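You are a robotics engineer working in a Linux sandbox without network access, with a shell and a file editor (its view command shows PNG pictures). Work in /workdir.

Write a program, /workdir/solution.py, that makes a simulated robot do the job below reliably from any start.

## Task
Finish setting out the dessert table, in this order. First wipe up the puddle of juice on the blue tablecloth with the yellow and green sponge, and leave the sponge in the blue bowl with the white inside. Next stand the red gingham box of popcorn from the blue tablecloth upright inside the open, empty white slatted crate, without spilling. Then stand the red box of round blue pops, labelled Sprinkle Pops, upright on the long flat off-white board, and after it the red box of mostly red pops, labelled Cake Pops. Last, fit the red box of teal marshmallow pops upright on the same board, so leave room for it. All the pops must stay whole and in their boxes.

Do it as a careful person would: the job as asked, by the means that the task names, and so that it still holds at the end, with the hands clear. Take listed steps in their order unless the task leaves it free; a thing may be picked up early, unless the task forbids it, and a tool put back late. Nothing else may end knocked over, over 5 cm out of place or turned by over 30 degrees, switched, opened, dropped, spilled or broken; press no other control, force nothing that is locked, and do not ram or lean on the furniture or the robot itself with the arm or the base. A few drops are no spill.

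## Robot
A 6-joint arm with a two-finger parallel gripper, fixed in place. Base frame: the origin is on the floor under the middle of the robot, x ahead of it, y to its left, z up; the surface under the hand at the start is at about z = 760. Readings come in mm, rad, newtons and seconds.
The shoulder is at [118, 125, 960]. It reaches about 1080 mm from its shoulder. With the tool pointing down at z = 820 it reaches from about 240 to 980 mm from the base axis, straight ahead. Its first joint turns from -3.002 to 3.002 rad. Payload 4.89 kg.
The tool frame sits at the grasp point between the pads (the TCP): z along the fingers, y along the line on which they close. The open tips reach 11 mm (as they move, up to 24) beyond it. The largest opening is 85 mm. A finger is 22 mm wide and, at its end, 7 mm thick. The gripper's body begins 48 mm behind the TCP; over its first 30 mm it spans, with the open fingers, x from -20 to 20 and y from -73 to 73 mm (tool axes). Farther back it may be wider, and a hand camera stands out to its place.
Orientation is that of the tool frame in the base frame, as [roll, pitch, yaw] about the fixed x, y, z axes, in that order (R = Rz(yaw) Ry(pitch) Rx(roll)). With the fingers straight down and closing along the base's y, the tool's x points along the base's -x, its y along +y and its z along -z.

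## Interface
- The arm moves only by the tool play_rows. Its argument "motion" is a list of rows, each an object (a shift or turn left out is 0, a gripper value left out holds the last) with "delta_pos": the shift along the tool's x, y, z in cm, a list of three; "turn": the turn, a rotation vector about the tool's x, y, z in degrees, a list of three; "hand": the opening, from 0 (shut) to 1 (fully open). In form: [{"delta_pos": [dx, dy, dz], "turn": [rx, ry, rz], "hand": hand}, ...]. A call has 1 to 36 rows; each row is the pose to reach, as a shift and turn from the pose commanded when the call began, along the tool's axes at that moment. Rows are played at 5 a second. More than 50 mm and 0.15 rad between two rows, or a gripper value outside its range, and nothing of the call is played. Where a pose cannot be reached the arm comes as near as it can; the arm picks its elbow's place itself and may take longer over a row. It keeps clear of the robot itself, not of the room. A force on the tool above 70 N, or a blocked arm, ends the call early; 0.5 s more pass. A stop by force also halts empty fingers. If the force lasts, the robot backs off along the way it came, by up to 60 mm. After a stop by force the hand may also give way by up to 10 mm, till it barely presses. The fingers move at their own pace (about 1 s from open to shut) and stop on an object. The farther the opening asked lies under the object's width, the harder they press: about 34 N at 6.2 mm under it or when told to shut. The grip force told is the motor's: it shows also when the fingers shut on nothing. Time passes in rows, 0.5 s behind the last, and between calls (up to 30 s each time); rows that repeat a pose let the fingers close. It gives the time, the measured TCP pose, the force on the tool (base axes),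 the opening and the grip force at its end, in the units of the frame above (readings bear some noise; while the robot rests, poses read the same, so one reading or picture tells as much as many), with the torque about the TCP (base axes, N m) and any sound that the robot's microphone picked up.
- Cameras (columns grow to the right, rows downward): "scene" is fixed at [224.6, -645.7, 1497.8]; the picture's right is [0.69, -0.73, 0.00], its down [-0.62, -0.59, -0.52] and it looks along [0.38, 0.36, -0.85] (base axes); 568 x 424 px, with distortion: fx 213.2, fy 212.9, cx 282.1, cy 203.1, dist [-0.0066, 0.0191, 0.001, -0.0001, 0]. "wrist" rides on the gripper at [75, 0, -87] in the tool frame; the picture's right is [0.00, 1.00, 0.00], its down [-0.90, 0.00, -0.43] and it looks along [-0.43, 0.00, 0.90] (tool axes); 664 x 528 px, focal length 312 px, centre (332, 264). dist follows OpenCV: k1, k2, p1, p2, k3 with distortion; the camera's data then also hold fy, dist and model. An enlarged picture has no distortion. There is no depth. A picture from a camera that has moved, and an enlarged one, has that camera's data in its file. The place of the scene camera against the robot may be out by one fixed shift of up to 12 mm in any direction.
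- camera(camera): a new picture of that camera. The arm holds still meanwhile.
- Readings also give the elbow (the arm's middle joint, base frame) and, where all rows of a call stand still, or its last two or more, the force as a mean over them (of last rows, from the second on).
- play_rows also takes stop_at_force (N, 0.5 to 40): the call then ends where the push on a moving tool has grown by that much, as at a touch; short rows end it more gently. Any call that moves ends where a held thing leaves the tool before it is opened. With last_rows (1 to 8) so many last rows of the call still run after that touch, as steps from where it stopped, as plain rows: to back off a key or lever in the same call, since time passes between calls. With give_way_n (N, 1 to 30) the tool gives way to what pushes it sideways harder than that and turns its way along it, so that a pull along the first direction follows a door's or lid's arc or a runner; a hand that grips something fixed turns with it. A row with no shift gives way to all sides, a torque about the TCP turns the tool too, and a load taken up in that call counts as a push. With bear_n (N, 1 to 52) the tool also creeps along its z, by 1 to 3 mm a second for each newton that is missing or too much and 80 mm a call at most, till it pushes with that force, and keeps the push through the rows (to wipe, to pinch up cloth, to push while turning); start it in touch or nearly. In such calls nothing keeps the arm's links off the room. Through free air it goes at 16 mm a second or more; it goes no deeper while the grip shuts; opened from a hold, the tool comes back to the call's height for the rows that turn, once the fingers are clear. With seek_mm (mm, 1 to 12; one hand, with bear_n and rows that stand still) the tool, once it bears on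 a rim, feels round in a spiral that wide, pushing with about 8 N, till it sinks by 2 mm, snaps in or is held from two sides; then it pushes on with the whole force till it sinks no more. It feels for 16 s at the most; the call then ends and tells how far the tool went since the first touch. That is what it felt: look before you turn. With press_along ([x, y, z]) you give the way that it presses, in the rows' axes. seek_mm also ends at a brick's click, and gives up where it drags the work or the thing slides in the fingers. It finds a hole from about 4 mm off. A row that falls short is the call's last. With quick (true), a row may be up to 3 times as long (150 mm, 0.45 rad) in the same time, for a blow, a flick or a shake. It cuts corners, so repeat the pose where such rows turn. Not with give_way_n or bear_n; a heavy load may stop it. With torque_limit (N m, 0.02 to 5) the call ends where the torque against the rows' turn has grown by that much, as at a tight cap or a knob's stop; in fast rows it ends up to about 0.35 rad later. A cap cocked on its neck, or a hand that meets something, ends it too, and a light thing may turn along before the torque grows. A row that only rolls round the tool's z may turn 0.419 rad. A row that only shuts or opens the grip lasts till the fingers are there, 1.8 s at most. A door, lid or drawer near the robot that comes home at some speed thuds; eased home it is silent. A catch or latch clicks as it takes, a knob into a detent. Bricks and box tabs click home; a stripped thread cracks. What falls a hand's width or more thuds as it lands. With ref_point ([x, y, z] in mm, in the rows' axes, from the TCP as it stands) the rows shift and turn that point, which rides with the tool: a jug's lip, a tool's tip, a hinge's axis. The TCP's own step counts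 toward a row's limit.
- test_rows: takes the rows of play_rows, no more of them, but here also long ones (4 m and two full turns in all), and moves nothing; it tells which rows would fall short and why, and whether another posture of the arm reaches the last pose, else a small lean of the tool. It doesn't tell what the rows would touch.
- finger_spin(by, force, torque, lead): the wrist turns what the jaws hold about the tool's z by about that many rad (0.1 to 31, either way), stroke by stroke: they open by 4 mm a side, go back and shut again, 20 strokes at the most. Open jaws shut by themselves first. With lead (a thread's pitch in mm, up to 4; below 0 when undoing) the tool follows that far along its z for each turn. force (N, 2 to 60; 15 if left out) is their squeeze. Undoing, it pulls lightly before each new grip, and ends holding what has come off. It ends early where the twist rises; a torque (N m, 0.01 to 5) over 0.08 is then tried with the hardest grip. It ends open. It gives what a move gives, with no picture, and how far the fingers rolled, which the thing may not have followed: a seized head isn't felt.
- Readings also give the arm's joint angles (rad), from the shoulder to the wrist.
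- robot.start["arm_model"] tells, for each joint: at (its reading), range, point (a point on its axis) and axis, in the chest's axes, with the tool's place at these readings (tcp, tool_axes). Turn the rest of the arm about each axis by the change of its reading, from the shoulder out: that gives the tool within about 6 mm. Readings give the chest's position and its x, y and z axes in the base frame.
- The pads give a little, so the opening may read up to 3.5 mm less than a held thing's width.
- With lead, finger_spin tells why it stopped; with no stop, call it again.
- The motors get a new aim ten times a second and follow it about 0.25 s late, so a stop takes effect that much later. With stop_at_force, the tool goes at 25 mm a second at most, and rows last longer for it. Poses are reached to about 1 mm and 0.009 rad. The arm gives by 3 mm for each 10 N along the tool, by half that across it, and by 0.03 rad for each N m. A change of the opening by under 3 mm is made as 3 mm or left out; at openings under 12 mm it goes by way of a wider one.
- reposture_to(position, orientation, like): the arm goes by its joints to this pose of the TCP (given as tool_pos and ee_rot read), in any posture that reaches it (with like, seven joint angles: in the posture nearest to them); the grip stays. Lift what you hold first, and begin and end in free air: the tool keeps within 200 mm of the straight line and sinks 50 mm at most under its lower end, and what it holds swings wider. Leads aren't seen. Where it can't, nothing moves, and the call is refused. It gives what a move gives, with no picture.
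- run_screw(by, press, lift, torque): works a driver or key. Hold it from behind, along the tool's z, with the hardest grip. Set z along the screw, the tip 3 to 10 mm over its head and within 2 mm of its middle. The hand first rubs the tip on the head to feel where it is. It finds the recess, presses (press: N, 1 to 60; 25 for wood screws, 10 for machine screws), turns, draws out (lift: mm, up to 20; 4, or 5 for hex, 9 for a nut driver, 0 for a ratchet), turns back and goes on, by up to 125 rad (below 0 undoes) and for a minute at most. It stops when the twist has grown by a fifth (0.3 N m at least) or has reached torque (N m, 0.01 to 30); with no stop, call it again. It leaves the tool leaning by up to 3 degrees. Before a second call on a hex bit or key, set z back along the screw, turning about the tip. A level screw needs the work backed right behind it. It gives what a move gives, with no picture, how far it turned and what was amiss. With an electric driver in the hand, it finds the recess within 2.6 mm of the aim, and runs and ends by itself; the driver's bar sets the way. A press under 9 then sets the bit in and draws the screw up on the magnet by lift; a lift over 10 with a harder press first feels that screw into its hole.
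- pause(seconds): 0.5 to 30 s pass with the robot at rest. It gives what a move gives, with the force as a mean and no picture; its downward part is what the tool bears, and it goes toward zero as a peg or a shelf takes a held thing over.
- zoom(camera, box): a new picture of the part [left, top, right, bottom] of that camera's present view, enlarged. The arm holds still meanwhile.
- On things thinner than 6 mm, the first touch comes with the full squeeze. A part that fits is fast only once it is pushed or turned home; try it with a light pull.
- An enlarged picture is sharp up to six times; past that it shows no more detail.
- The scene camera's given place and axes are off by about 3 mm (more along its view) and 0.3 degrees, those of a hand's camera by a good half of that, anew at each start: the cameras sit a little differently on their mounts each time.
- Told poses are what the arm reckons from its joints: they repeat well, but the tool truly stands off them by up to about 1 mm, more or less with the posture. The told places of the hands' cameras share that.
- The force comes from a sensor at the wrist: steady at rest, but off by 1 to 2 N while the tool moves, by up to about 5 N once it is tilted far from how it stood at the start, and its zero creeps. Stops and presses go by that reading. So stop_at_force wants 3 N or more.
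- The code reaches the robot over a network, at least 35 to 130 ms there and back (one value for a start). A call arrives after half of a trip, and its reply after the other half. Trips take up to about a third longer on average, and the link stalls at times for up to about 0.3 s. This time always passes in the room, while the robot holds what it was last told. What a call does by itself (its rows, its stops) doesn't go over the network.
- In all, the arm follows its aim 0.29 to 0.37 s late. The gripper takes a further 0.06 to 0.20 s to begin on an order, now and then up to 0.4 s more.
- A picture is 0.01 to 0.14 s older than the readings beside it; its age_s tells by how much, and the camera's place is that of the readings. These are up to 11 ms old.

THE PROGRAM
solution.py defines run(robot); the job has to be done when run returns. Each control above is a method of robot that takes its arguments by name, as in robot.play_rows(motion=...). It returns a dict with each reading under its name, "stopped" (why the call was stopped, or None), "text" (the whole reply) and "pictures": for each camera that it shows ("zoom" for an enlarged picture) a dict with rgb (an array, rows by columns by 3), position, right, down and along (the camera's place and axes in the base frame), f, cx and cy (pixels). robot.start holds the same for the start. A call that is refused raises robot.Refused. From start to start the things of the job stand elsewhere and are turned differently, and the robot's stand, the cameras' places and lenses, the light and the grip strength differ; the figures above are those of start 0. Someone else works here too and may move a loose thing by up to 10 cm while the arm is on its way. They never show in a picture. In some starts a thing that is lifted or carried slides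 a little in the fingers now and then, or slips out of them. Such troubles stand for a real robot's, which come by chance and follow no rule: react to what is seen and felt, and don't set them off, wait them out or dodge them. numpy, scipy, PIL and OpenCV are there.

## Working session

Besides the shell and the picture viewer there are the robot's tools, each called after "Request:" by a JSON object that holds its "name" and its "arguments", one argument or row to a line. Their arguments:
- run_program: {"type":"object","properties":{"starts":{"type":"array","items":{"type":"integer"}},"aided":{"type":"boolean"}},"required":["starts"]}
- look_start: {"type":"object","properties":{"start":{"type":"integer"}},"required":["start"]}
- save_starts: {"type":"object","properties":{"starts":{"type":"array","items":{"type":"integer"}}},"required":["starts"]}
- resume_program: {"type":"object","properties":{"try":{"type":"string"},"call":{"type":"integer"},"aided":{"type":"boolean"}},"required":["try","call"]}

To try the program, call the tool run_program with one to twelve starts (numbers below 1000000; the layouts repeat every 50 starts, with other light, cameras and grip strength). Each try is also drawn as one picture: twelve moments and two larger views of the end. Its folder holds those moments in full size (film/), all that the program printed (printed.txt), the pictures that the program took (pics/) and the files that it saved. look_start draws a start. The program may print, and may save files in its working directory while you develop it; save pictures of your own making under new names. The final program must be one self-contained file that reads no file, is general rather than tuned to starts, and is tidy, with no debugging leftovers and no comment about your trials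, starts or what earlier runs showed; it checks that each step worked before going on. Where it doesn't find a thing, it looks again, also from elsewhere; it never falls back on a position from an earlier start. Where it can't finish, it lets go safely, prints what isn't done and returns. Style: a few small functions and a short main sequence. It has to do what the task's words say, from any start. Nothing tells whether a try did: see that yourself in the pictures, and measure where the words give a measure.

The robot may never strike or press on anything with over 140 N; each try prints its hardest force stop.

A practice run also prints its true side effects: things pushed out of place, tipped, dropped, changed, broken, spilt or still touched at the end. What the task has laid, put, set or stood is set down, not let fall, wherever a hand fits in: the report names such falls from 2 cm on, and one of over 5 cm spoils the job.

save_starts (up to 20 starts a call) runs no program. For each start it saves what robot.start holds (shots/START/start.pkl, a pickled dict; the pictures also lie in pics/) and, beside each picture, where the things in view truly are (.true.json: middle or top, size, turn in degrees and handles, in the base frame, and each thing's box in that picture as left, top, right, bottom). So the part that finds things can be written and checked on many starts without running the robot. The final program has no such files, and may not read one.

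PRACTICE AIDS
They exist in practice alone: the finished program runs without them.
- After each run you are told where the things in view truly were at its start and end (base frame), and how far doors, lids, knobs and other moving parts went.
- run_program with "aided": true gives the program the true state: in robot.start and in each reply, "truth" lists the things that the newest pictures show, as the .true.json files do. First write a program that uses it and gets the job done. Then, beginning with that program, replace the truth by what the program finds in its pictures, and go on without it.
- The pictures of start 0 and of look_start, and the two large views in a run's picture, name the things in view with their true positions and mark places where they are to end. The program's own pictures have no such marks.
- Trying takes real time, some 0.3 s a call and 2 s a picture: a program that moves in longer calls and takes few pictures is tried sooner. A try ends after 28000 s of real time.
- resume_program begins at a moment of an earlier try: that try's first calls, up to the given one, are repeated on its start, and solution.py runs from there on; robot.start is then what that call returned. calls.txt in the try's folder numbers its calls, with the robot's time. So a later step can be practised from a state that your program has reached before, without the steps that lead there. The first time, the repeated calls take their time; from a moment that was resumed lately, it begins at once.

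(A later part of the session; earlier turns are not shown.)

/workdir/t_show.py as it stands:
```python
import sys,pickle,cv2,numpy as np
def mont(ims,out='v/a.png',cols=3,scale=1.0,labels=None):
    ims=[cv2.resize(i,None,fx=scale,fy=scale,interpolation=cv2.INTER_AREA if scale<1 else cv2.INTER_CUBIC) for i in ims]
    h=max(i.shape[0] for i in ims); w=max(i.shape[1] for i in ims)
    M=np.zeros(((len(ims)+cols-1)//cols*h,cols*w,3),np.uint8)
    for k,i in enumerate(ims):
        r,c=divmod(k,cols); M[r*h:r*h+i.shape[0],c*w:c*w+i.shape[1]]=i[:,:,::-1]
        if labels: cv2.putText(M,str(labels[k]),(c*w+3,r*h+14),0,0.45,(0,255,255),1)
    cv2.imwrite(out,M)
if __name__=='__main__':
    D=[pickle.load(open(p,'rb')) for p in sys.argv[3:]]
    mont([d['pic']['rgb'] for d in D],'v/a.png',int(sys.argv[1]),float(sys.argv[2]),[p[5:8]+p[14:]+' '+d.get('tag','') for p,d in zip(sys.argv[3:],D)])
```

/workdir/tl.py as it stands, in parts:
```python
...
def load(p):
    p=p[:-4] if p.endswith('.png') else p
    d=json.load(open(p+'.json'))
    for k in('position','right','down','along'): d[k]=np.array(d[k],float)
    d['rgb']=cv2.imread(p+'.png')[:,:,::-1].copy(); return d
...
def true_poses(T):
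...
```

View /workdir/v/a.png

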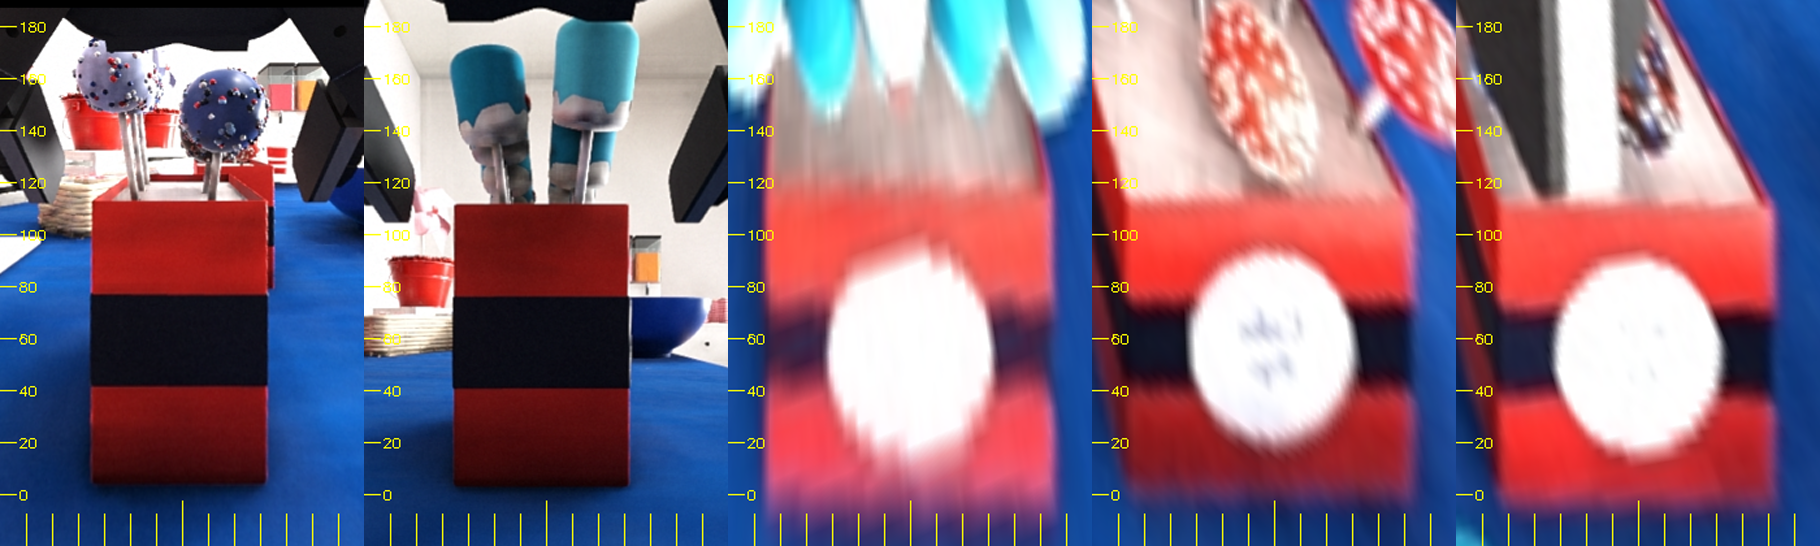

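```bash
mkdir -p /workdir/src; cd /workdir/src; cat > a_head.py <<'E'
"""Set out the dessert table: wipe up the juice, then put away the popcorn and the pops.

Everything is found with the wrist camera, by fitting the things' known shapes to its
pictures. Lengths are in mm and angles in degrees. A pose is a 4 x 4 matrix in the base
frame; a thing's origin is the middle of its underside, with x along its length.
"""
import itertools
from collections import namedtuple

import cv2
import numpy as np
from scipy import ndimage
from scipy.spatial.transform import Rotation

TABLE = 760.0
BASE = np.array([60.0, 0.0, 960.0])
OPEN = 85.0

# shade: the colour mask in which a thing's edges show; floor: the height at which it carries
# another thing; heads: the middles of its pops, with the label facing +y.
Kind = namedtuple('Kind', 'size shade floor heads', defaults=(0, ()))
KINDS = {
    'sponge': Kind((90, 60, 32), 'green'),
    'bowl': Kind((248, 248, 100), 'solid', floor=8),
    'crate': Kind((395, 154, 133), 'bright', floor=6),
    'board': Kind((370, 116, 9), 'solid', floor=9),
    'popcorn': Kind((106, 61, 165), 'solid'),
    'sprinkle pops': Kind((105, 68, 112), 'red', heads=(
        (-34, 23, 153), (11, 21, 142), (-19, -29, 172), (23, -28, 173), (66, -28, 178))),
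    'cake pops': Kind((110, 68, 112), 'red', heads=(
        (6, 20, 133), (69, 20, 149), (-42, -22, 152), (6, -21, 151), (54, -21, 151))),
    'marshmallow pops': Kind((110, 68, 112), 'red', heads=(
        (-67, 20, 155), (-32, 19, 145), (-2, 20, 157), (32, 20, 156), (67, 19, 145),
        (-52, -23, 158), (-19, -24, 163), (17, -22, 158), (50, -21, 151))),
}
POPS = ('sprinkle pops', 'cake pops', 'marshmallow pops')
HEAD_RADIUS = 18
STRIPE = (39, 75)
CRATE_WALL = 10
CLUTTER_HEIGHT = 80

CELL = 4.0
GRID = np.stack(np.meshgrid(np.arange(-300, 1300, CELL), np.arange(-1200, 1200, CELL), [TABLE],
                            indexing='ij'), -1)[:, :, 0]


class Trouble(Exception):
    """A step did not go as planned."""


# ---------------------------------------------------------------- geometry

def frame(position=(0, 0, 0), **turns):
    """A pose at `position`, turned about the named fixed axes in the order given."""
    pose = np.eye(4)
    for axis, angle in turns.items():
        pose[:3, :3] = Rotation.from_euler(axis, angle, degrees=True).as_matrix() @ pose[:3, :3]
    pose[:3, 3] = position
    return pose


def tool(position, heading, lean=0.0):
    """A tool pose with the fingers down, leaning towards `heading`; the camera trails."""
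    return frame(position, y=180 - lean, z=heading)


def polar(radius, azimuth, z):
    angle = np.radians(azimuth)
    return np.array([BASE[0] + radius * np.cos(angle), BASE[1] + radius * np.sin(angle), z])


def bearing(vector):
    return np.degrees(np.arctan2(vector[1], vector[0]))


def lifted(pose, rise):
    return frame((0, 0, rise)) @ pose


def backed(pose, distance):
    return pose @ frame((0, 0, -distance))


def transform(poses, points):
    """Points of shape (m, 3) as placed by one pose or by a stack of them."""
    return np.asarray(points) @ np.swapaxes(poses[..., :3, :3], -1, -2) + poses[..., None, :3, 3]


def turn_between(a, b):
    return Rotation.from_matrix(a[:3, :3].T @ b[:3, :3]).as_rotvec(degrees=True)


def gap(a, b):
    """How far two poses lie apart, a degree counting as 4 mm."""
    return max(np.linalg.norm(a[:3, 3] - b[:3, 3]), 4 * np.linalg.norm(turn_between(a, b)))


def blend(a, b, share):
    pose = frame(a[:3, 3] + share * (b[:3, 3] - a[:3, 3]))
    turn = Rotation.from_rotvec(share * turn_between(a, b), degrees=True)
    pose[:3, :3] = a[:3, :3] @ turn.as_matrix()
    return pose


def lattice(*axes):
    return np.array(list(itertools.product(*axes)), float)


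def offsets(shifts, angles, axis):
    """A stack of poses: every shift with every turn about one axis."""
    turns = np.array([frame(**{axis: angle}) for angle in angles])
    poses = np.tile(turns, (len(shifts), 1, 1))
    poses[:, :3, 3] = np.repeat(shifts, len(turns), axis=0)
    return poses


E
cat > b_see.py <<'E'
# ---------------------------------------------------------------- seeing

# The right half of the open hand in the wrist picture, in focal lengths from its centre.
HAND_OUTLINE = np.array([(0, 188), (85, 188), (125, 215), (140, 175), (98, 105), (100, 38),
                         (135, 38), (185, 100), (215, 120), (400, 120), (900, 900), (0, 900)]) / 312


class View:
    """A wrist picture as colour masks that can be read at points in space."""

    def __init__(self, picture):
        self.position = np.array(picture['position'], float)
        self.axes = np.array([picture[axis] for axis in ('right', 'down', 'along')], float)
        self.focal, self.centre = picture['f'], np.array([picture['cx'], picture['cy']])
        r, g, b = cv2.split(cv2.GaussianBlur(np.float32(picture['rgb']), (0, 0), 0.7) + 4)
        least, most = np.minimum(np.minimum(r, g), b), np.maximum(np.maximum(r, g), b)
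        masks = {
            'solid': (r > 0.45 * b) | (g > 0.78 * b) | (g < 1.35 * r),
            'red': (r > 1.7 * g) & (r > 1.4 * b),
            'green': (g > 1.15 * r) & (g > 1.15 * b),
            'teal': (g > 1.25 * r) & (g > 0.8 * b) & (b > 0.9 * g),
            'pale': (least > 0.6 * most) & (most > 70),
            'pink': (r > 1.1 * g) & (r < 1.9 * g) & (b > 0.85 * g) & (b < 1.4 * g),
            'bright': 6 * np.log(least + 10),
        }
        hand = np.zeros(r.shape, np.uint8)
        for side in (-1, 1):
            outline = HAND_OUTLINE * (side, 1) * self.focal + self.centre
            cv2.fillPoly(hand, [np.int32(outline)], 1)
        self.masks = {name: cv2.GaussianBlur(np.float32(mask), (0, 0), 0.6)
                      for name, mask in masks.items()}
        self.masks['held'] = self.masks['red'].copy()
        for name in masks:
            self.masks[name][hand > 0] = np.nan

    def read(self, shade, points):
        """The mask's values at the points; NaN out of the picture or behind the hand."""
        local = (points - self.position) @ self.axes.T
        pixels = local[..., :2] / np.maximum(local[..., 2:], 1e-3) * self.focal + self.centre
        pixels = np.float32(np.clip(pixels, -9, 9999)).reshape(-1, points.shape[-2], 2)
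        values = cv2.remap(self.masks[shade], pixels, None, cv2.INTER_LINEAR, borderValue=np.nan)
        return values.reshape(points.shape[:-1])


def average(values, axis=None, prior=1e-6):
    """The mean of the values that are known, drawn towards 0 where they are few."""
    return np.nansum(values, axis) / (np.isfinite(values).sum(axis) + prior)


def share(views, shade, points):
    return average([view.read(shade, points) for view in views])


def layer(views, shade, height):
    """What each view shows on the level plane at this height over the table."""
    return np.array([view.read(shade, GRID + (0, 0, height)) for view in views])


def level(x0, x1, y0, y1, z):
    return np.array([(x0, y0, z), (x1, y0, z), (x1, y1, z), (x0, y1, z)], float)


def sides(length, width, low, high):
    ring = level(-length / 2, length / 2, -width / 2, width / 2, 0)
    return [np.array([a, b, b, a]) + np.outer((low, low, high, high), (0, 0, 1))
            for a, b in zip(ring, np.roll(ring, -1, axis=0))]


def faces(name):
    """The polygons that show in a thing's shade, anticlockwise as seen from outside."""
    length, width, height = KINDS[name].size
    x, y = length / 2, width / 2
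    if name in POPS:
        return sides(length, width, 0, STRIPE[0]) + sides(length, width, STRIPE[1], height)
    if name == 'bowl':
        angles = np.linspace(0, 2 * np.pi, 40, endpoint=False)
        return [np.c_[x * np.cos(angles), y * np.sin(angles), np.full(40, height)]]
    if name == 'crate':
        return [level(-x, x, -y, CRATE_WALL - y, height), level(-x, x, y - CRATE_WALL, y, height),
                level(-x, CRATE_WALL - x, -y, y, height), level(x - CRATE_WALL, x, -y, y, height)]
    top = [level(-x, x, -y, y, height)]
    return top if name == 'sponge' else top + sides(length, width, 0, height)


def edge_points(name):
    """Points on the faces' edges, each with the way inwards, the room there and the normal."""
    found = []
    for face in faces(name):
        normal = np.cross(face[1] - face[0], face[2] - face[1])
        normal /= np.linalg.norm(normal)
        for a, b in zip(face, np.roll(face, -1, axis=0)):
            length = np.linalg.norm(b - a)
            inwards = np.cross(normal, b - a) / length
            room = ((face - a) @ inwards).max() / 2
            count = round(length / max(12, KINDS[name].size[0] / 20))
            found += [(a + (b - a) * (k + 0.5) / count, inwards, [room], normal)
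                      for k in range(count if length > CRATE_WALL else 0)]
    return [np.array(column) for column in zip(*found)]


EDGES = {name: edge_points(name) for name in KINDS}


def match(name, poses, views, blur):
    """For each pose, how well the shade steps across the thing's visible edges."""
    points, inwards, room, normals = EDGES[name]
    depth = blur * (np.arange(len(points))[:, None] % 3 + 1) / 3
    inner = transform(poses, points + inwards * np.minimum(depth, room))
    outer = transform(poses, points - inwards * depth)
    steps = []
    for view in views:
        sight = view.position - inner
        facing = (sight * (normals @ np.swapaxes(poses[:, :3, :3], 1, 2))).sum(-1)
        step = view.read(KINDS[name].shade, inner) - view.read(KINDS[name].shade, outer)
        step[facing < 0.15 * np.linalg.norm(sight, axis=-1)] = np.nan
        steps.append(np.clip(step, -1, 1))
    return average(np.hstack(steps), axis=1, prior=12)


def fit(name, pose, views, blurs=(12, 12, 6, 6, 3, 3, 2)):
    """Slide and turn a standing thing until it matches the views; its pose and match."""
    notches = np.array([0, -1, 1, -2, 2])
    for blur in blurs:
        step = notches * blur / 3
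        turns = [0] if name == 'bowl' else np.degrees(step / (KINDS[name].size[0] / 2))
        poses = pose @ offsets(lattice(step, step, [0]), turns, 'z')
        pose = poses[np.argmax(match(name, poses, views, blur))]
    return pose, match(name, pose[None], views, 6)[0]


def hints(name, views):
    """A map of the table in which the thing stands out, and whether it does so as a ring."""
    height = KINDS[name].size[2]
    if name in POPS:
        low, stripe, high = (layer(views, 'red', z) for z in (20, 57, 93))
        return average(np.minimum(low, high) - stripe, axis=0).clip(0), True
    plane = layer(views, KINDS[name].shade, 0 if name == 'popcorn' else height)
    least = np.fmin.reduce(plane)
    return np.where(np.isfinite(least), least, np.nanmedian(least)), name == 'crate'


def candidates(name, views, count):
    """The poses at which the thing's outline best fits its map, within the arm's reach."""
    plane, ring = hints(name, views)
    length, width, _ = KINDS[name].size
    span = np.arange(-(length // 1.6 // CELL), length // 1.6 // CELL + 1) * CELL
    best, best_yaw = np.full(plane.shape, -np.inf), np.zeros(plane.shape)
    for yaw in [0] if name == 'bowl' else np.arange(0, 180, 900 / length):
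        x, y, _ = (lattice(span, span, [0]) @ frame(z=yaw)[:3, :3]).T
        outside = np.maximum(abs(x) - length / 2, abs(y) - width / 2)
        if name == 'bowl':
            outside = np.hypot(x, y) - length / 2
        plus = abs(outside + 5) < 6 if ring else abs(outside + 10) < 10
        minus = ~plus & (abs(outside + 5) < 18 if ring else abs(outside - 8) < 8)
        kernel = (plus / plus.sum() - minus / minus.sum()).reshape(len(span), -1)
        response = cv2.filter2D(np.float32(plane), -1, np.float32(kernel))
        best_yaw[response > best] = yaw
        best = np.maximum(best, response)
    best[np.hypot(*(GRID - BASE)[..., :2].transpose(2, 0, 1)) > 1150] = -np.inf
    peaks = np.argwhere((best == ndimage.maximum_filter(best, 9)) & np.isfinite(best))
    peaks = sorted(map(tuple, peaks), key=lambda cell: -best[cell])[:count]
    return [frame(GRID[cell], z=best_yaw[cell]) for cell in peaks]


E
cd ..; cat > build.sh <<'E'
cat /workdir/src/[a-z]_*.py > /workdir/main.py
E
sh build.sh; cat > t_find.py <<'E'
import sys,glob,pickle,time
from main import *
from tl import true_poses
def load(run,tags=('survey',)):
    D=[pickle.load(open(f,'rb')) for f in sorted(glob.glob(run+'/d*.pkl'))[1:]]
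    return [d for d in D if tags is None or d['tag'] in tags]
def err(name,p,t):
    e=np.linalg.inv(t)@p; a=(bearing(e[:3,0])+90)%180-90
    return np.round([e[0,3],e[1,3],0 if name=='bowl' else a],1).tolist()
if __name__=='__main__':
  for run in sorted(glob.glob(sys.argv[1])):
    D=load(run); V=[View(d['pic']) for d in D]; T=true_poses(D[-1]['truth']); T={k+(' pops' if k+' pops' in POPS else ''):v for k,v in T.items()}
    print(run)
    for n in ('sponge','bowl','crate','board','popcorn','cake pops'):
        t0=time.time(); C=candidates(n,V,8); t1=time.time(); F=[fit(n,c,V) for c in C]
        near=lambda p:min(T,key=lambda k:np.linalg.norm(T[k][:2,3]-p[:2,3]))
        s=''
        for i in sorted(range(len(F)),key=lambda i:-F[i][1])[:5 if n in POPS else 3]:
            p,q=F[i]; k=near(p); d=np.linalg.norm(T[k][:2,3]-p[:2,3])
            s+=f" | #{i} {q:.2f} "+(f"{k[:4]}{err(k,p,T[k])}" if d<15 else f"{k[:4]}+{d:.0f}")
        print(f' {n[:5]} {t1-t0:.1f}/{time.time()-t1:.1f}s'+s)
E
python t_find.py 'runs/013_start1*'
```

```text
runs/013_start103
 spong 0.4/0.2s | #0 0.79 spon[1.3, 0.1, 0.7] | #1 0.00 bowl+552 | #2 0.00 bowl+382
 bowl 0.2/0.2s | #0 0.69 bowl[1.4, 1.0, 0.0] | #1 0.27 popc+544 | #2 0.12 crat+217
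 crate 1.5/0.8s | #0 0.69 crat[0.3, 2.5, 1.2] | #1 0.52 crat+62 | #3 0.51 crat+99
 board 1.3/1.2s | #0 0.47 boar[1.0, 1.9, 0.1] | #6 0.24 popc+489 | #1 0.18 crat+185
 popco 0.4/1.5s | #0 0.49 popc[-0.8, 1.1, -1.6] | #3 0.27 spri[-0.5, 10.0, -1.5] | #2 0.18 mars[3.5, 8.2, -2.9]
 cake  0.6/1.3s | #0 0.45 cake[-0.5, 1.4, 0.6] | #1 0.43 mars[0.7, 0.4, 0.1] | #3 0.43 spri[2.7, 1.9, -0.4] | #6 0.21 cake+29 | #5 0.21 mars+31
runs/013_start105
 spong 0.4/0.2s | #0 0.74 spon[0.2, -0.1, 0.1] | #1 0.00 crat+370 | #2 0.00 crat+366
 bowl 0.2/0.2s | #0 0.61 bowl[-2.8, 3.8, 0.0] | #1 0.32 popc+385 | #7 0.19 bowl+453
 crate 1.5/0.9s | #0 0.68 crat[2.7, 2.5, 1.3] | #2 0.54 crat+42 | #3 0.54 crat+81
 board 1.3/1.2s | #0 0.42 boar[2.8, 1.0, -0.3] | #6 0.24 popc+346 | #1 0.21 crat+182
 popco 0.4/1.4s | #3 0.26 popc+44 | #2 0.25 spri[0.7, 9.0, -1.5] | #5 0.18 popc+30
 cake  0.5/1.2s | #4 0.43 spri[0.9, 0.9, -1.3] | #0 0.42 cake[-1.0, -0.0, -0.8] | #1 0.37 mars[0.7, -1.0, 0.1] | #7 0.22 spri+29 | #5 0.19 mars+30
runs/013_start106
 spong 0.3/0.2s | #0 0.74 spon[3.8, 3.6, -0.2] | #1 0.00 crat+183 | #2 0.00 crat+182
 bowl 0.2/0.1s | #0 0.63 bowl[0.5, 6.1, 0.0] | #2 0.37 popc+571 | #1 0.22 bowl+381
 crate 1.5/0.9s | #0 0.63 crat[-3.1, -0.7, 1.1] | #1 0.42 crat+48 | #2 0.38 crat+28
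 board 1.3/1.1s | #0 0.37 boar[-0.0, -0.5, 0.9] | #4 0.19 popc+536 | #1 0.14 crat+187
 popco 0.4/1.4s | #0 0.22 popc[1.1, 2.6, 1.1] | #3 0.21 spri[-0.6, 10.0, 10.1] | #7 0.16 popc+343
 cake  0.5/1.3s | #3 0.34 spri[2.2, 2.8, -0.4] | #0 0.33 mars[0.7, 4.1, -1.0] | #4 0.31 cake[-1.4, 2.6, -3.9] | #2 0.20 mars+27 | #1 0.05 mars+64
runs/013_start128
 spong 0.4/0.3s | #0 0.70 spon[-0.2, 1.7, -1.2] | #1 0.00 crat+105 | #2 0.00 crat+109
 bowl 0.2/0.2s | #0 0.66 bowl[-1.9, 0.0, 0.0] | #1 0.30 popc+429 | #2 0.30 popc+429
 crate 1.6/0.8s | #0 0.65 crat[-0.3, -1.7, 1.2] | #2 0.47 crat+36 | #1 0.45 crat+37
 board 1.3/1.2s | #0 0.42 boar[0.7, -2.0, -0.5] | #7 0.25 popc+349 | #2 0.17 crat+250
 popco 0.4/1.5s | #1 0.27 spri[0.1, 7.2, 2.0] | #6 0.26 popc+39 | #2 0.18 mars[4.4, 7.4, -2.5]
 cake  0.5/1.3s | #4 0.42 cake[0.0, -1.0, -0.4] | #0 0.41 mars[1.6, -0.4, -0.1] | #1 0.37 spri[1.1, -1.9, -0.1] | #2 0.23 mars+28 | #7 0.21 spri+27
runs/013_start14
 spong 0.4/0.2s | #0 0.70 spon[1.7, -2.8, -0.2] | #1 0.00 bowl+521 | #2 0.00 spon+134
 bowl 0.2/0.1s | #0 0.57 bowl[-0.9, 0.6, 0.0] | #1 0.27 popc+337 | #4 0.12 boar+216
 crate 1.5/0.8s | #0 0.64 crat[-1.7, 0.9, 1.3] | #2 0.48 crat+42 | #3 0.47 crat+93
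 board 1.3/1.1s | #0 0.43 boar[-2.9, 0.1, 0.5] | #2 0.19 crat+182 | #3 0.17 crat+188
 popco 0.4/1.4s | #1 0.25 spri[2.9, 8.8, -3.6] | #4 0.18 mars[0.6, 7.9, -0.0] | #2 0.16 cake[-1.0, 8.9, -0.4]
 cake  0.5/1.2s | #4 0.41 cake[1.1, 0.5, -1.1] | #1 0.39 spri[1.1, 0.2, -0.6] | #0 0.36 mars[3.6, 0.4, 0.1] | #7 0.20 spri+28 | #2 0.20 mars+32
runs/013_start159
 spong 0.3/0.2s | #0 0.72 spon[-0.4, -1.0, -0.4] | #1 0.00 popc+210 | #2 0.00 popc+216
 bowl 0.2/0.1s | #0 0.55 bowl[-3.2, -1.3, 0.0] | #1 0.32 popc+449 | #2 0.32 popc+449
 crate 1.5/0.8s | #0 0.62 crat[1.0, 1.0, 1.3] | #2 0.46 crat+36 | #1 0.46 crat+24
 board 1.3/1.1s | #0 0.43 boar[1.1, 0.7, -0.3] | #7 0.24 popc+408 | #1 0.19 crat+182
 popco 0.4/1.4s | #1 0.25 spri[3.5, 8.6, 1.8] | #2 0.17 cake[-5.2, 7.9, -0.0] | #6 0.16 mars[-0.6, 9.8, -1.5]
 cake  0.5/1.3s | #4 0.43 cake[-1.0, -0.3, -0.4] | #1 0.40 spri[0.3, 1.4, 0.1] | #0 0.36 mars[1.9, 1.7, -1.0] | #7 0.22 spri+26 | #2 0.20 mars+30
```

```bash
cd /workdir; python - <<'E'
import re
s=open('src/b_see.py').read()
s=s.replace("""            'bright':""","""            'gingham': cv2.morphologyEx(np.uint8((r > 1.15 * g) & (b > 0.9 * g) & (r > b)),
                                        cv2.MORPH_CLOSE, np.ones((11, 11))),
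            'bright':""")
s=s.replace("""    top = [level(-x, x, -y, y, height)]
    return top if name == 'sponge' else top + sides(length, width, 0, height)""","""    if name == 'popcorn':
        return sides(length, width, 0, height - 3)
    top = [level(-x, x, -y, y, height)]
    return top if name == 'sponge' else top + sides(length, width, 0, height)""")
s=s.replace("""    plane = layer(views, KINDS[name].shade, 0 if name == 'popcorn' else height)
""","""    if name == 'popcorn':
        return average(np.min([layer(views, 'gingham', z) for z in (20, 80, 140)], 0), 0), True
    plane = layer(views, KINDS[name].shade, height)
""")
open('src/b_see.py','w').write(s)
s=open('src/a_head.py').read()
s=s.replace("165), 'solid')","165), 'gingham')")
open('src/a_head.py','w').write(s)
s=open('t_find.py').read()
s=s.replace("for n in ('sponge','bowl','crate','board','popcorn','cake pops'):","for n in sys.argv[2].split(','):").replace("    print(run)\n","    print(run[5:],end='')\n")
open('t_find.py','w').write(s)
E
sh build.sh; python t_find.py 'runs/01[03]_start*' popcorn; python - <<'E'
from t_find import *
from t_show import mont
ims=[]
for r,k in (('013_start105',2),('013_start159',2),('010_start105',16),('010_start105',17),('010_start102',16),('010_start108',17)):
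    d=pickle.load(open(f'runs/{r}/d{k:03d}.pkl','rb')); v=View(d['pic']); ims+=[d['pic']['rgb'],np.uint8(np.dstack([np.nan_to_num(v.masks[m],nan=.3) for m in('gingham','red','solid')])*255)]
mont(ims,cols=4,scale=.6)
E
```

```text
010_start100 popco 0.6/1.1s | #0 0.63 popc[0.5, 1.6, -0.3] | #5 0.48 popc+30 | #4 0.32 popc+582
010_start102 popco 0.5/1.1s | #0 0.33 popc[-3.5, -4.5, 6.6] | #6 0.30 popc+529 | #1 0.27 popc+508
010_start103 popco 0.5/1.0s | #5 0.44 popc[1.9, -4.4, -8.8] | #1 0.24 crat+678 | #3 0.23 crat+682
010_start104 popco 0.5/1.1s | #1 0.32 crat+725 | #0 0.31 crat+687 | #3 0.25 crat+697
010_start105 popco 0.5/1.1s | #2 0.62 popc[0.2, 0.6, -0.1] | #4 0.26 popc+610 | #1 0.26 popc+575
010_start107 popco 0.5/1.1s | #0 0.43 popc[1.6, 3.2, 7.3] | #4 0.30 popc+591 | #1 0.27 popc+571
010_start108 popco 0.5/1.1s | #0 0.54 popc[-3.3, 1.5, 0.6] | #1 0.29 popc+582 | #3 0.27 popc+32
010_start110 popco 0.5/1.1s | #1 0.34 popc+652 | #0 0.27 popc+638 | #3 0.25 popc+685
013_start103 popco 0.5/1.3s | #4 0.34 spri[-0.1, 7.0, -0.4] | #0 0.24 crat+667 | #1 0.22 crat+678
013_start105 popco 0.5/1.3s | #3 0.51 popc[-0.1, 1.0, -1.9] | #2 0.30 spri[-1.5, 5.9, -2.5] | #0 0.23 popc+584
013_start106 popco 0.5/1.2s | #1 0.31 crat+672 | #4 0.26 crat+684 | #0 0.24 popc[2.6, -0.4, 1.5]
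013_start128 popco 0.5/1.2s | #3 0.51 popc[3.8, -5.3, 9.1] | #5 0.28 spri[0.7, 4.0, 1.8] | #0 0.27 popc+653
013_start14 popco 0.5/1.3s | #1 0.33 popc[1.5, -0.2, -1.8] | #0 0.27 popc+576 | #6 0.24 popc+23
013_start159 popco 0.6/1.3s | #0 0.24 popc+634 | #3 0.24 spri[-0.8, 6.5, -2.8] | #2 0.15 popc+666
013_start49 popco 0.5/1.2s | #0 0.32 popc[4.7, 0.3, 0.8] | #2 0.25 spri[0.9, 7.7, -0.0] | #1 0.21 popc+30
013_start68 popco 0.5/1.2s | #7 0.76 popc[3.3, 2.5, 1.7] | #3 0.22 popc+581 | #1 0.20 popc+589
```

View /workdir/v/a.png

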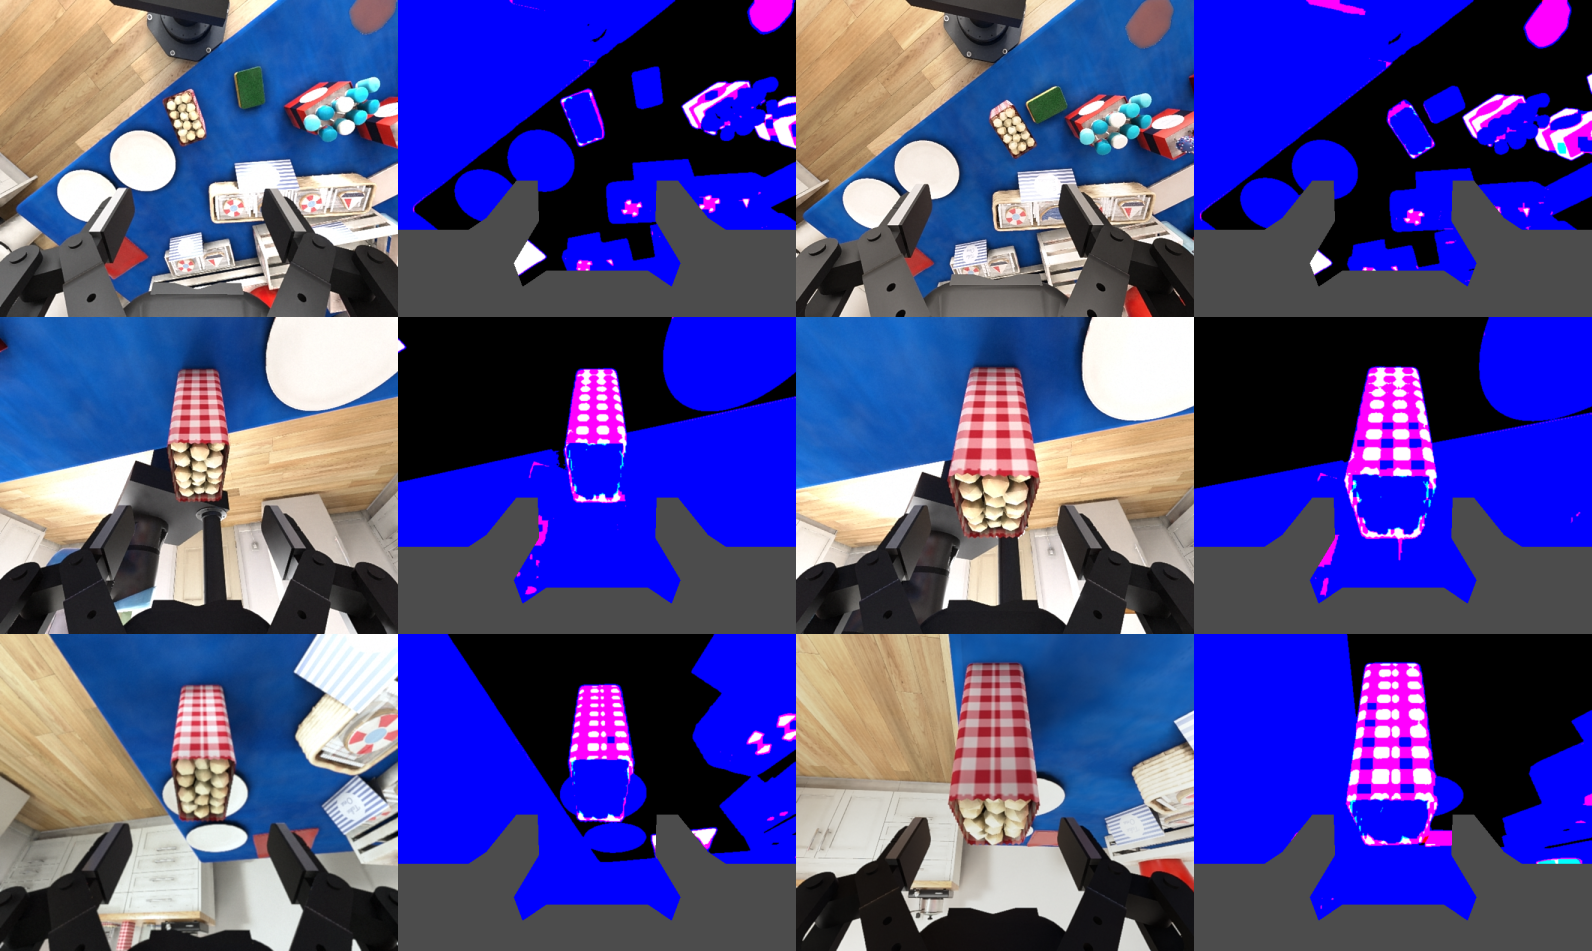

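```bash
cd /workdir; python - <<'E'
import re
s=open('src/b_see.py').read()
s=s.replace("""        hand = np.zeros(r.shape, np.uint8)
""","""        masks['striped'] = (masks['solid'] + masks['gingham']) / 2
        hand = np.zeros(r.shape, np.uint8)
""")
s=s.replace("""    if name == 'popcorn':
        return sides(length, width, 0, height - 3)
""","")
s=s.replace("""        return average(np.min([layer(views, 'gingham', z) for z in (20, 80, 140)], 0), 0), True
""","""        bare, table = tablecloth(views)
        return table & ~bare, False
""")
s=s.replace("def level(","""def tablecloth(views):
    \"\"\"Maps of where the cloth is bare, and of the whole table.\"\"\"
    bare = np.fmin.reduce(layer(views, 'solid', 0)) < 0.5
    patches, _ = ndimage.label(ndimage.binary_opening(bare, iterations=2))
    largest = patches == np.argmax(np.bincount(patches[patches > 0], minlength=1))
    table = np.zeros(bare.shape, np.uint8)
    cv2.fillConvexPoly(table, cv2.convexHull(cv2.findNonZero(np.uint8(largest))), 1)
    return bare, table > 0


def level(""")
open('src/b_see.py','w').write(s)
s=open('src/a_head.py').read()
s=s.replace("165), 'gingham')","163), 'striped')")
open('src/a_head.py','w').write(s)
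E
sh build.sh; python t_find.py 'runs/01[03]_start*' popcorn; python - <<'E'
from t_find import *
from t_show import mont
ims=[]
for r in ('013_start105','013_start106','013_start68','013_start159'):
    V=[View(d['pic']) for d in load('runs/'+r)]; bare,table=tablecloth(V); pk=average(layer(V,'pink',0),0)
    ims.append(np.uint8(np.dstack([pk,table&~bare,table])*255)[::-1,::-1])
mont(ims,cols=2,scale=1.3)
E
```

```text
010_start100 popco 0.4/1.3s | #5 0.34 popc[0.2, 1.9, 0.1] | #1 0.21 spri[2.5, 8.0, 0.3] | #4 0.18 cake[-2.3, 3.5, 9.2]
010_start102 popco 0.4/1.3s | #0 0.23 popc[2.4, -0.6, 2.0] | #4 0.19 spri[1.2, 7.0, 0.5] | #6 0.16 mars[1.4, 7.1, -2.0]
010_start103 popco 0.3/1.3s | #1 0.33 popc[-2.4, 0.4, -2.0] | #2 0.22 spri[0.3, 6.9, -0.5] | #7 0.19 cake[-3.6, -0.7, 3.9]
010_start104 popco 0.4/1.3s | #1 0.42 popc[-1.3, -0.4, 0.1] | #4 0.15 mars[0.3, 6.2, -3.6] | #2 0.15 mars[0.4, 5.9, -4.3]
010_start105 popco 0.4/1.3s | #6 0.26 popc+31 | #5 0.21 spri[-0.3, 5.6, 0.5] | #3 0.21 spri[-0.2, 5.3, 0.7]
010_start107 popco 0.4/1.3s | #5 0.17 spri[0.2, 7.4, -0.4] | #4 0.16 mars[1.5, 8.3, -2.2] | #3 0.16 mars[-1.8, 8.5, -0.0]
010_start108 popco 0.3/1.3s | #3 0.19 cake[-7.2, 2.3, 8.1] | #4 0.17 spri[-1.6, 6.4, -0.0] | #6 0.17 mars[1.8, 7.9, -0.4]
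010_start110 popco 0.4/1.3s | #6 0.51 popc[0.3, 1.5, 0.4] | #1 0.21 spri[-0.4, 8.0, 0.7] | #3 0.21 cake[-2.8, 3.6, 9.3]
013_start103 popco 0.4/1.5s | #0 0.40 popc[-1.4, 1.1, -1.6] | #7 0.26 spri[-0.9, 7.7, -2.2] | #5 0.15 mars[3.5, 7.2, -2.5]
013_start105 popco 0.3/1.4s | #7 0.43 popc[-1.0, -0.4, 0.7] | #2 0.24 spri[-0.7, 7.7, -2.2] | #3 0.23 popc+44
013_start106 popco 0.4/1.5s | #4 0.19 spri[0.8, 9.1, 7.2] | #0 0.18 popc[2.5, 1.1, 3.6] | #3 0.16 cake[-5.0, 10.7, -0.7]
013_start128 popco 0.4/1.4s | #1 0.26 spri[0.7, 4.1, 0.9] | #7 0.16 mars[3.0, 5.7, -0.7] | #4 0.16 mars[3.0, 6.1, -1.1]
013_start14 popco 0.4/1.4s | #4 0.23 popc[-1.9, -1.2, 0.7] | #3 0.23 spri[3.0, 8.8, 1.1] | #1 0.16 cake[1.7, 9.1, -4.0]
013_start159 popco 0.4/1.5s | #4 0.23 spri[1.7, 7.1, 1.4] | #3 0.23 spri[1.7, 7.1, 1.4] | #5 0.16 cake+15
013_start49 popco 0.4/1.6s | #1 0.32 popc[-2.4, 0.6, 0.6] | #2 0.22 spri[2.2, 8.0, 0.7] | #3 0.22 spri[2.0, 7.9, 0.7]
013_start68 popco 0.3/1.5s | #2 0.23 spri[-1.1, 6.7, 0.2] | #1 0.23 spri[-1.5, 6.7, 0.9] | #5 0.17 mars[-3.4, 6.1, 4.1]
```

View /workdir/v/a.png

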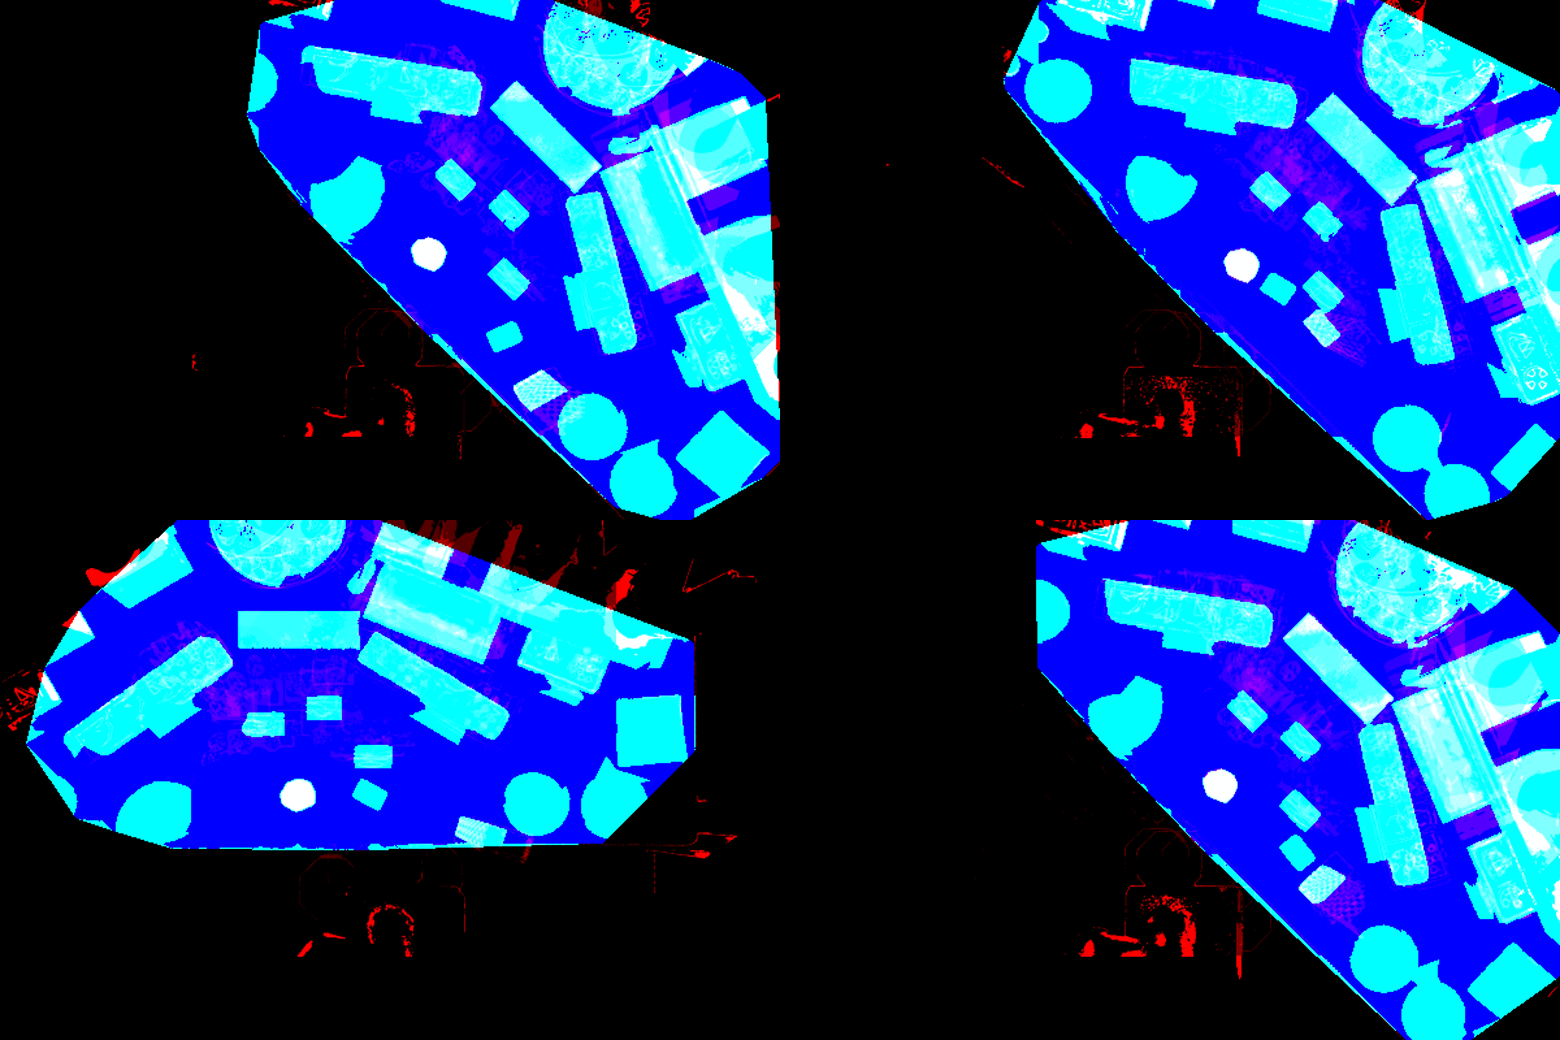

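```bash
cd /workdir; python - <<'E'
s=open('src/b_see.py').read()
s=s.replace("""        bare, table = tablecloth(views)
        return table & ~bare, False
""","""        prism = np.vstack([layer(views, 'solid', z) for z in (0, 50, 100, height)])
        return tablecloth(views)[1] & (np.fmin.reduce(prism) > 0.5), False
""")
open('src/b_see.py','w').write(s)
E
sh build.sh; python t_find.py 'runs/01[03]_start*' popcorn; sed -i "s/163), 'striped')/163), 'solid')/" main.py;  python t_find.py 'runs/01[03]_start*' popcorn
```

```text
010_start100 popco 0.8/1.4s | #0 0.34 popc[0.2, 1.9, 0.1] | #4 0.18 cake[-1.8, 3.3, 8.6] | #3 0.17 mars[3.2, 9.1, -2.5]
010_start102 popco 0.7/1.3s | #0 0.23 popc[2.4, -0.6, 2.0] | #3 0.17 cake[2.1, 0.3, 8.6] | #4 0.16 mars[1.4, 7.2, -1.5]
010_start103 popco 0.6/1.3s | #0 0.33 popc[-2.4, 0.4, -2.0] | #3 0.19 cake[-3.6, -1.0, 3.6] | #2 0.16 mars[-1.4, 7.1, 2.9]
010_start104 popco 0.7/1.4s | #0 0.42 popc[-1.1, -0.4, 0.3] | #2 0.16 crat+724 | #4 0.15 mars[1.0, 5.6, -2.2]
010_start105 popco 0.7/1.4s | #0 0.46 popc[-0.9, 0.2, -0.8] | #2 0.17 cake[-0.7, 1.0, 12.2] | #4 0.14 mars[4.3, 5.5, -2.9]
010_start107 popco 0.7/1.4s | #0 0.26 popc[-1.6, -0.5, 2.6] | #4 0.16 mars[-1.8, 8.5, -0.0] | #2 0.15 popc+602
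010_start108 popco 0.7/1.3s | #1 0.31 popc[-1.2, 0.3, -0.1] | #3 0.18 popc+574 | #2 0.17 mars[1.8, 8.3, 0.3]
010_start110 popco 0.7/1.4s | #0 0.51 popc[0.3, 1.5, 0.2] | #4 0.21 cake[-2.6, 3.7, 9.3] | #3 0.18 mars[2.2, 8.2, -0.7]
013_start103 popco 0.7/1.5s | #0 0.40 popc[-1.4, 1.1, -1.6] | #2 0.26 spri[-0.9, 8.0, -2.2] | #7 0.17 cake[0.6, 2.2, 11.1]
013_start105 popco 0.7/1.5s | #0 0.42 popc[-0.9, -0.5, 1.0] | #2 0.24 spri[-0.7, 7.7, -2.2] | #7 0.15 cake[-0.1, 0.4, 11.9]
013_start106 popco 0.7/1.5s | #1 0.19 spri[1.1, 9.3, 7.5] | #0 0.18 popc[2.5, 1.1, 3.6] | #5 0.16 cake[-5.4, 9.9, -1.3]
013_start128 popco 0.8/1.6s | #0 0.39 popc[0.7, 1.0, -1.7] | #1 0.26 spri[0.9, 4.5, 1.8] | #2 0.16 mars[3.0, 5.7, -0.7]
013_start14 popco 0.7/1.5s | #0 0.23 spri[2.7, 8.6, 1.1] | #1 0.23 popc[-2.0, -1.6, 0.7] | #3 0.16 mars[2.3, 6.4, -1.5]
013_start159 popco 0.7/1.5s | #0 0.43 popc[1.3, 1.4, 0.8] | #1 0.23 spri[1.3, 7.0, 0.7] | #3 0.14 mars[-0.5, 7.2, -0.4]
013_start49 popco 0.8/1.6s | #0 0.32 popc[-2.7, 0.6, 0.8] | #1 0.22 spri[2.1, 7.7, 0.7] | #2 0.15 mars[0.5, 8.5, -0.7]
013_start68 popco 0.7/1.4s | #1 0.42 popc[0.3, 0.1, -1.2] | #3 0.18 cake[-0.2, -0.1, 11.7] | #2 0.17 mars[-3.2, 6.0, 4.1]
010_start100 popco 0.7/1.3s | #0 0.31 popc[0.2, -0.8, 0.4] | #4 0.20 cake[-2.9, 3.7, 9.3] | #3 0.19 mars[4.3, 10.1, -2.9]
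010_start102 popco 0.7/1.3s | #0 0.29 popc[3.1, -1.5, 2.0] | #4 0.18 mars[3.9, 8.8, -2.9] | #3 0.18 cake[-4.3, 2.0, 10.1]
010_start103 popco 0.7/1.3s | #0 0.37 popc[-3.1, 0.5, -2.0] | #3 0.19 cake[-9.0, 3.4, 9.3] | #2 0.19 mars[-2.4, 8.1, 2.9]
010_start104 popco 0.6/1.3s | #0 0.62 popc[-0.2, -0.5, -0.4] | #5 0.19 bowl+408 | #4 0.18 mars[0.5, 8.2, -2.5]
010_start105 popco 0.7/1.4s | #0 0.53 popc[-0.9, -2.2, -0.1] | #2 0.18 cake[-9.9, 1.4, 11.5] | #4 0.16 mars[4.4, 6.1, -6.2]
010_start107 popco 0.7/1.3s | #0 0.33 popc[-1.5, 2.8, 6.6] | #4 0.19 mars[0.3, 9.9, -0.4] | #2 0.18 popc+599
010_start108 popco 0.7/1.3s | #1 0.34 popc[-0.8, 0.4, -0.1] | #2 0.21 mars[2.0, 8.7, -1.1] | #0 0.16 popc+614
010_start110 popco 0.7/1.4s | #0 0.62 popc[0.9, 0.9, 0.9] | #4 0.23 cake[-4.7, 3.3, 9.3] | #3 0.22 mars[2.3, 9.9, -1.1]
013_start103 popco 0.7/1.4s | #0 0.46 popc[-1.4, 1.4, -3.1] | #2 0.26 spri[-0.6, 9.6, -1.5] | #5 0.25 bowl+423
013_start105 popco 0.6/1.4s | #0 0.49 popc[-0.9, -2.2, 1.0] | #2 0.25 spri[0.5, 9.0, -1.5] | #5 0.24 bowl+469
013_start106 popco 0.7/1.5s | #0 0.21 popc[1.1, 2.0, 1.1] | #1 0.20 spri[-0.9, 10.3, 9.3] | #5 0.16 cake[0.7, 5.8, -18.6]
013_start128 popco 0.7/1.4s | #0 0.46 popc[1.4, 1.3, -0.7] | #1 0.27 spri[0.3, 7.3, 2.9] | #2 0.18 mars[4.1, 8.0, -1.8]
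013_start14 popco 0.7/1.5s | #0 0.25 spri[3.1, 8.4, -4.3] | #1 0.22 popc[-2.1, -3.6, -0.0] | #3 0.18 mars[-0.2, 7.5, 0.3]
013_start159 popco 0.7/1.4s | #0 0.53 popc[0.3, 1.1, 0.8] | #1 0.24 spri[3.8, 9.1, 3.6] | #3 0.17 mars[0.2, 9.3, -1.5]
013_start49 popco 0.7/1.4s | #0 0.37 popc[-2.8, 1.2, 1.1] | #1 0.25 spri[4.7, 10.3, -0.4] | #2 0.18 mars[-0.4, 9.4, -1.1]
013_start68 popco 0.7/1.5s | #1 0.44 popc[0.3, 0.4, -1.5] | #2 0.20 mars[-4.4, 7.9, 3.8] | #3 0.18 cake[0.9, -0.2, 16.0]
```

```bash
cd /workdir; sh build.sh; cat > t_id.py <<'E'
from t_find import *
def tp(d): return {k+(' pops' if k+' pops' in POPS else ''):v for k,v in true_poses(d['truth']).items()}
if __name__=='__main__':
  for run in sorted(glob.glob('runs/01[03]_start*'))[4:]:
    D=load(run); V=[View(d['pic']) for d in D]; T=tp(D[-1]); s=run[5:]
    for n in POPS+('popcorn',):
        k=KINDS[n]; p=T[n]; s+=' | '+n[:4]
        top=transform(p,lattice(np.linspace(-45,45,7),(-20,20),[155])); foot=transform(p,lattice(np.linspace(-40,40,7),(-20,0,20),[5]))
        s+=' r%.2f t%.2f p%.2f foot %.2f'%(share(V,'red',top),share(V,'teal',top),share(V,'pale',top),share(V,'pink',foot))
        if n in POPS:
            for f in (p,p@frame(z=180)):
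                L=transform(f,lattice((-15,0,15),[34],(42,57,72))); W=[v for v in V if (v.position-L[4])@f[:3,1]>.15*np.linalg.norm(v.position-L[4])]
                s+=' L%.2f'%average([v.read('pale',L) for v in W])
    print(s)
E
python t_id.py
```

```text
010_start105 | spri r0.04 t0.00 p0.72 foot 0.17 L1.00 L0.00 | cake r0.23 t0.00 p0.64 foot 0.22 L1.00 L0.00 | mars r0.00 t0.66 p0.29 foot 0.15 L1.00 L0.00 | popc r0.04 t0.00 p0.94 foot 0.47
010_start107 | spri r0.07 t0.00 p0.63 foot 0.19 L1.00 L0.00 | cake r0.33 t0.00 p0.55 foot 0.23 L0.99 L0.00 | mars r0.00 t0.64 p0.32 foot 0.18 L1.00 L0.00 | popc r0.04 t0.00 p0.93 foot 0.60
010_start108 | spri r0.01 t0.00 p0.69 foot 0.18 L1.00 L0.00 | cake r0.35 t0.00 p0.56 foot 0.25 L1.00 L0.00 | mars r0.00 t0.68 p0.31 foot 0.15 L0.99 L0.00 | popc r0.00 t0.00 p0.97 foot 0.66
010_start110 | spri r0.01 t0.00 p0.64 foot 0.11 L0.99 L0.00 | cake r0.36 t0.00 p0.54 foot 0.24 L0.99 L0.00 | mars r0.00 t0.62 p0.32 foot 0.14 L0.98 L0.00 | popc r0.00 t0.00 p0.97 foot 0.40
013_start103 | spri r0.03 t0.00 p0.64 foot 0.19 L1.00 L0.00 | cake r0.29 t0.00 p0.59 foot 0.15 L1.00 L0.00 | mars r0.00 t0.60 p0.29 foot 0.09 L1.00 L0.00 | popc r0.04 t0.00 p0.95 foot 0.37
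013_start105 | spri r0.03 t0.00 p0.61 foot 0.16 L1.00 L0.00 | cake r0.29 t0.00 p0.58 foot 0.17 L1.00 L0.00 | mars r0.00 t0.65 p0.29 foot 0.14 L1.00 L0.00 | popc r0.03 t0.00 p0.93 foot 0.49
013_start106 | spri r0.06 t0.00 p0.68 foot 0.13 L1.00 L0.00 | cake r0.34 t0.00 p0.44 foot 0.23 L1.00 L0.05 | mars r0.00 t0.70 p0.29 foot 0.09 L0.95 L0.00 | popc r0.02 t0.00 p0.93 foot 0.52
013_start128 | spri r0.00 t0.00 p0.55 foot 0.10 L1.00 L0.00 | cake r0.29 t0.00 p0.51 foot 0.24 L1.00 L0.00 | mars r0.00 t0.70 p0.27 foot 0.07 L1.00 L0.00 | popc r0.03 t0.00 p0.95 foot 0.43
013_start14 | spri r0.00 t0.00 p0.63 foot 0.11 L1.00 L0.00 | cake r0.28 t0.00 p0.52 foot 0.25 L1.00 L0.00 | mars r0.00 t0.70 p0.29 foot 0.15 L1.00 L0.00 | popc r0.07 t0.00 p0.93 foot 0.69
013_start159 | spri r0.00 t0.00 p0.61 foot 0.14 L1.00 L0.00 | cake r0.32 t0.00 p0.52 foot 0.22 L1.00 L0.00 | mars r0.00 t0.70 p0.30 foot 0.18 L1.00 L0.00 | popc r0.01 t0.00 p0.94 foot 0.53
013_start49 | spri r0.00 t0.00 p0.66 foot 0.19 L1.00 L0.00 | cake r0.27 t0.00 p0.58 foot 0.23 L1.00 L0.00 | mars r0.00 t0.71 p0.31 foot 0.17 L1.00 L0.00 | popc r0.00 t0.00 p0.95 foot 0.70
013_start68 | spri r0.00 t0.00 p0.69 foot 0.18 L1.00 L0.00 | cake r0.47 t0.00 p0.42 foot 0.17 L1.00 L0.00 | mars r0.00 t0.69 p0.30 foot 0.15 L0.99 L0.00 | popc r0.01 t0.00 p0.96 foot 0.41
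```

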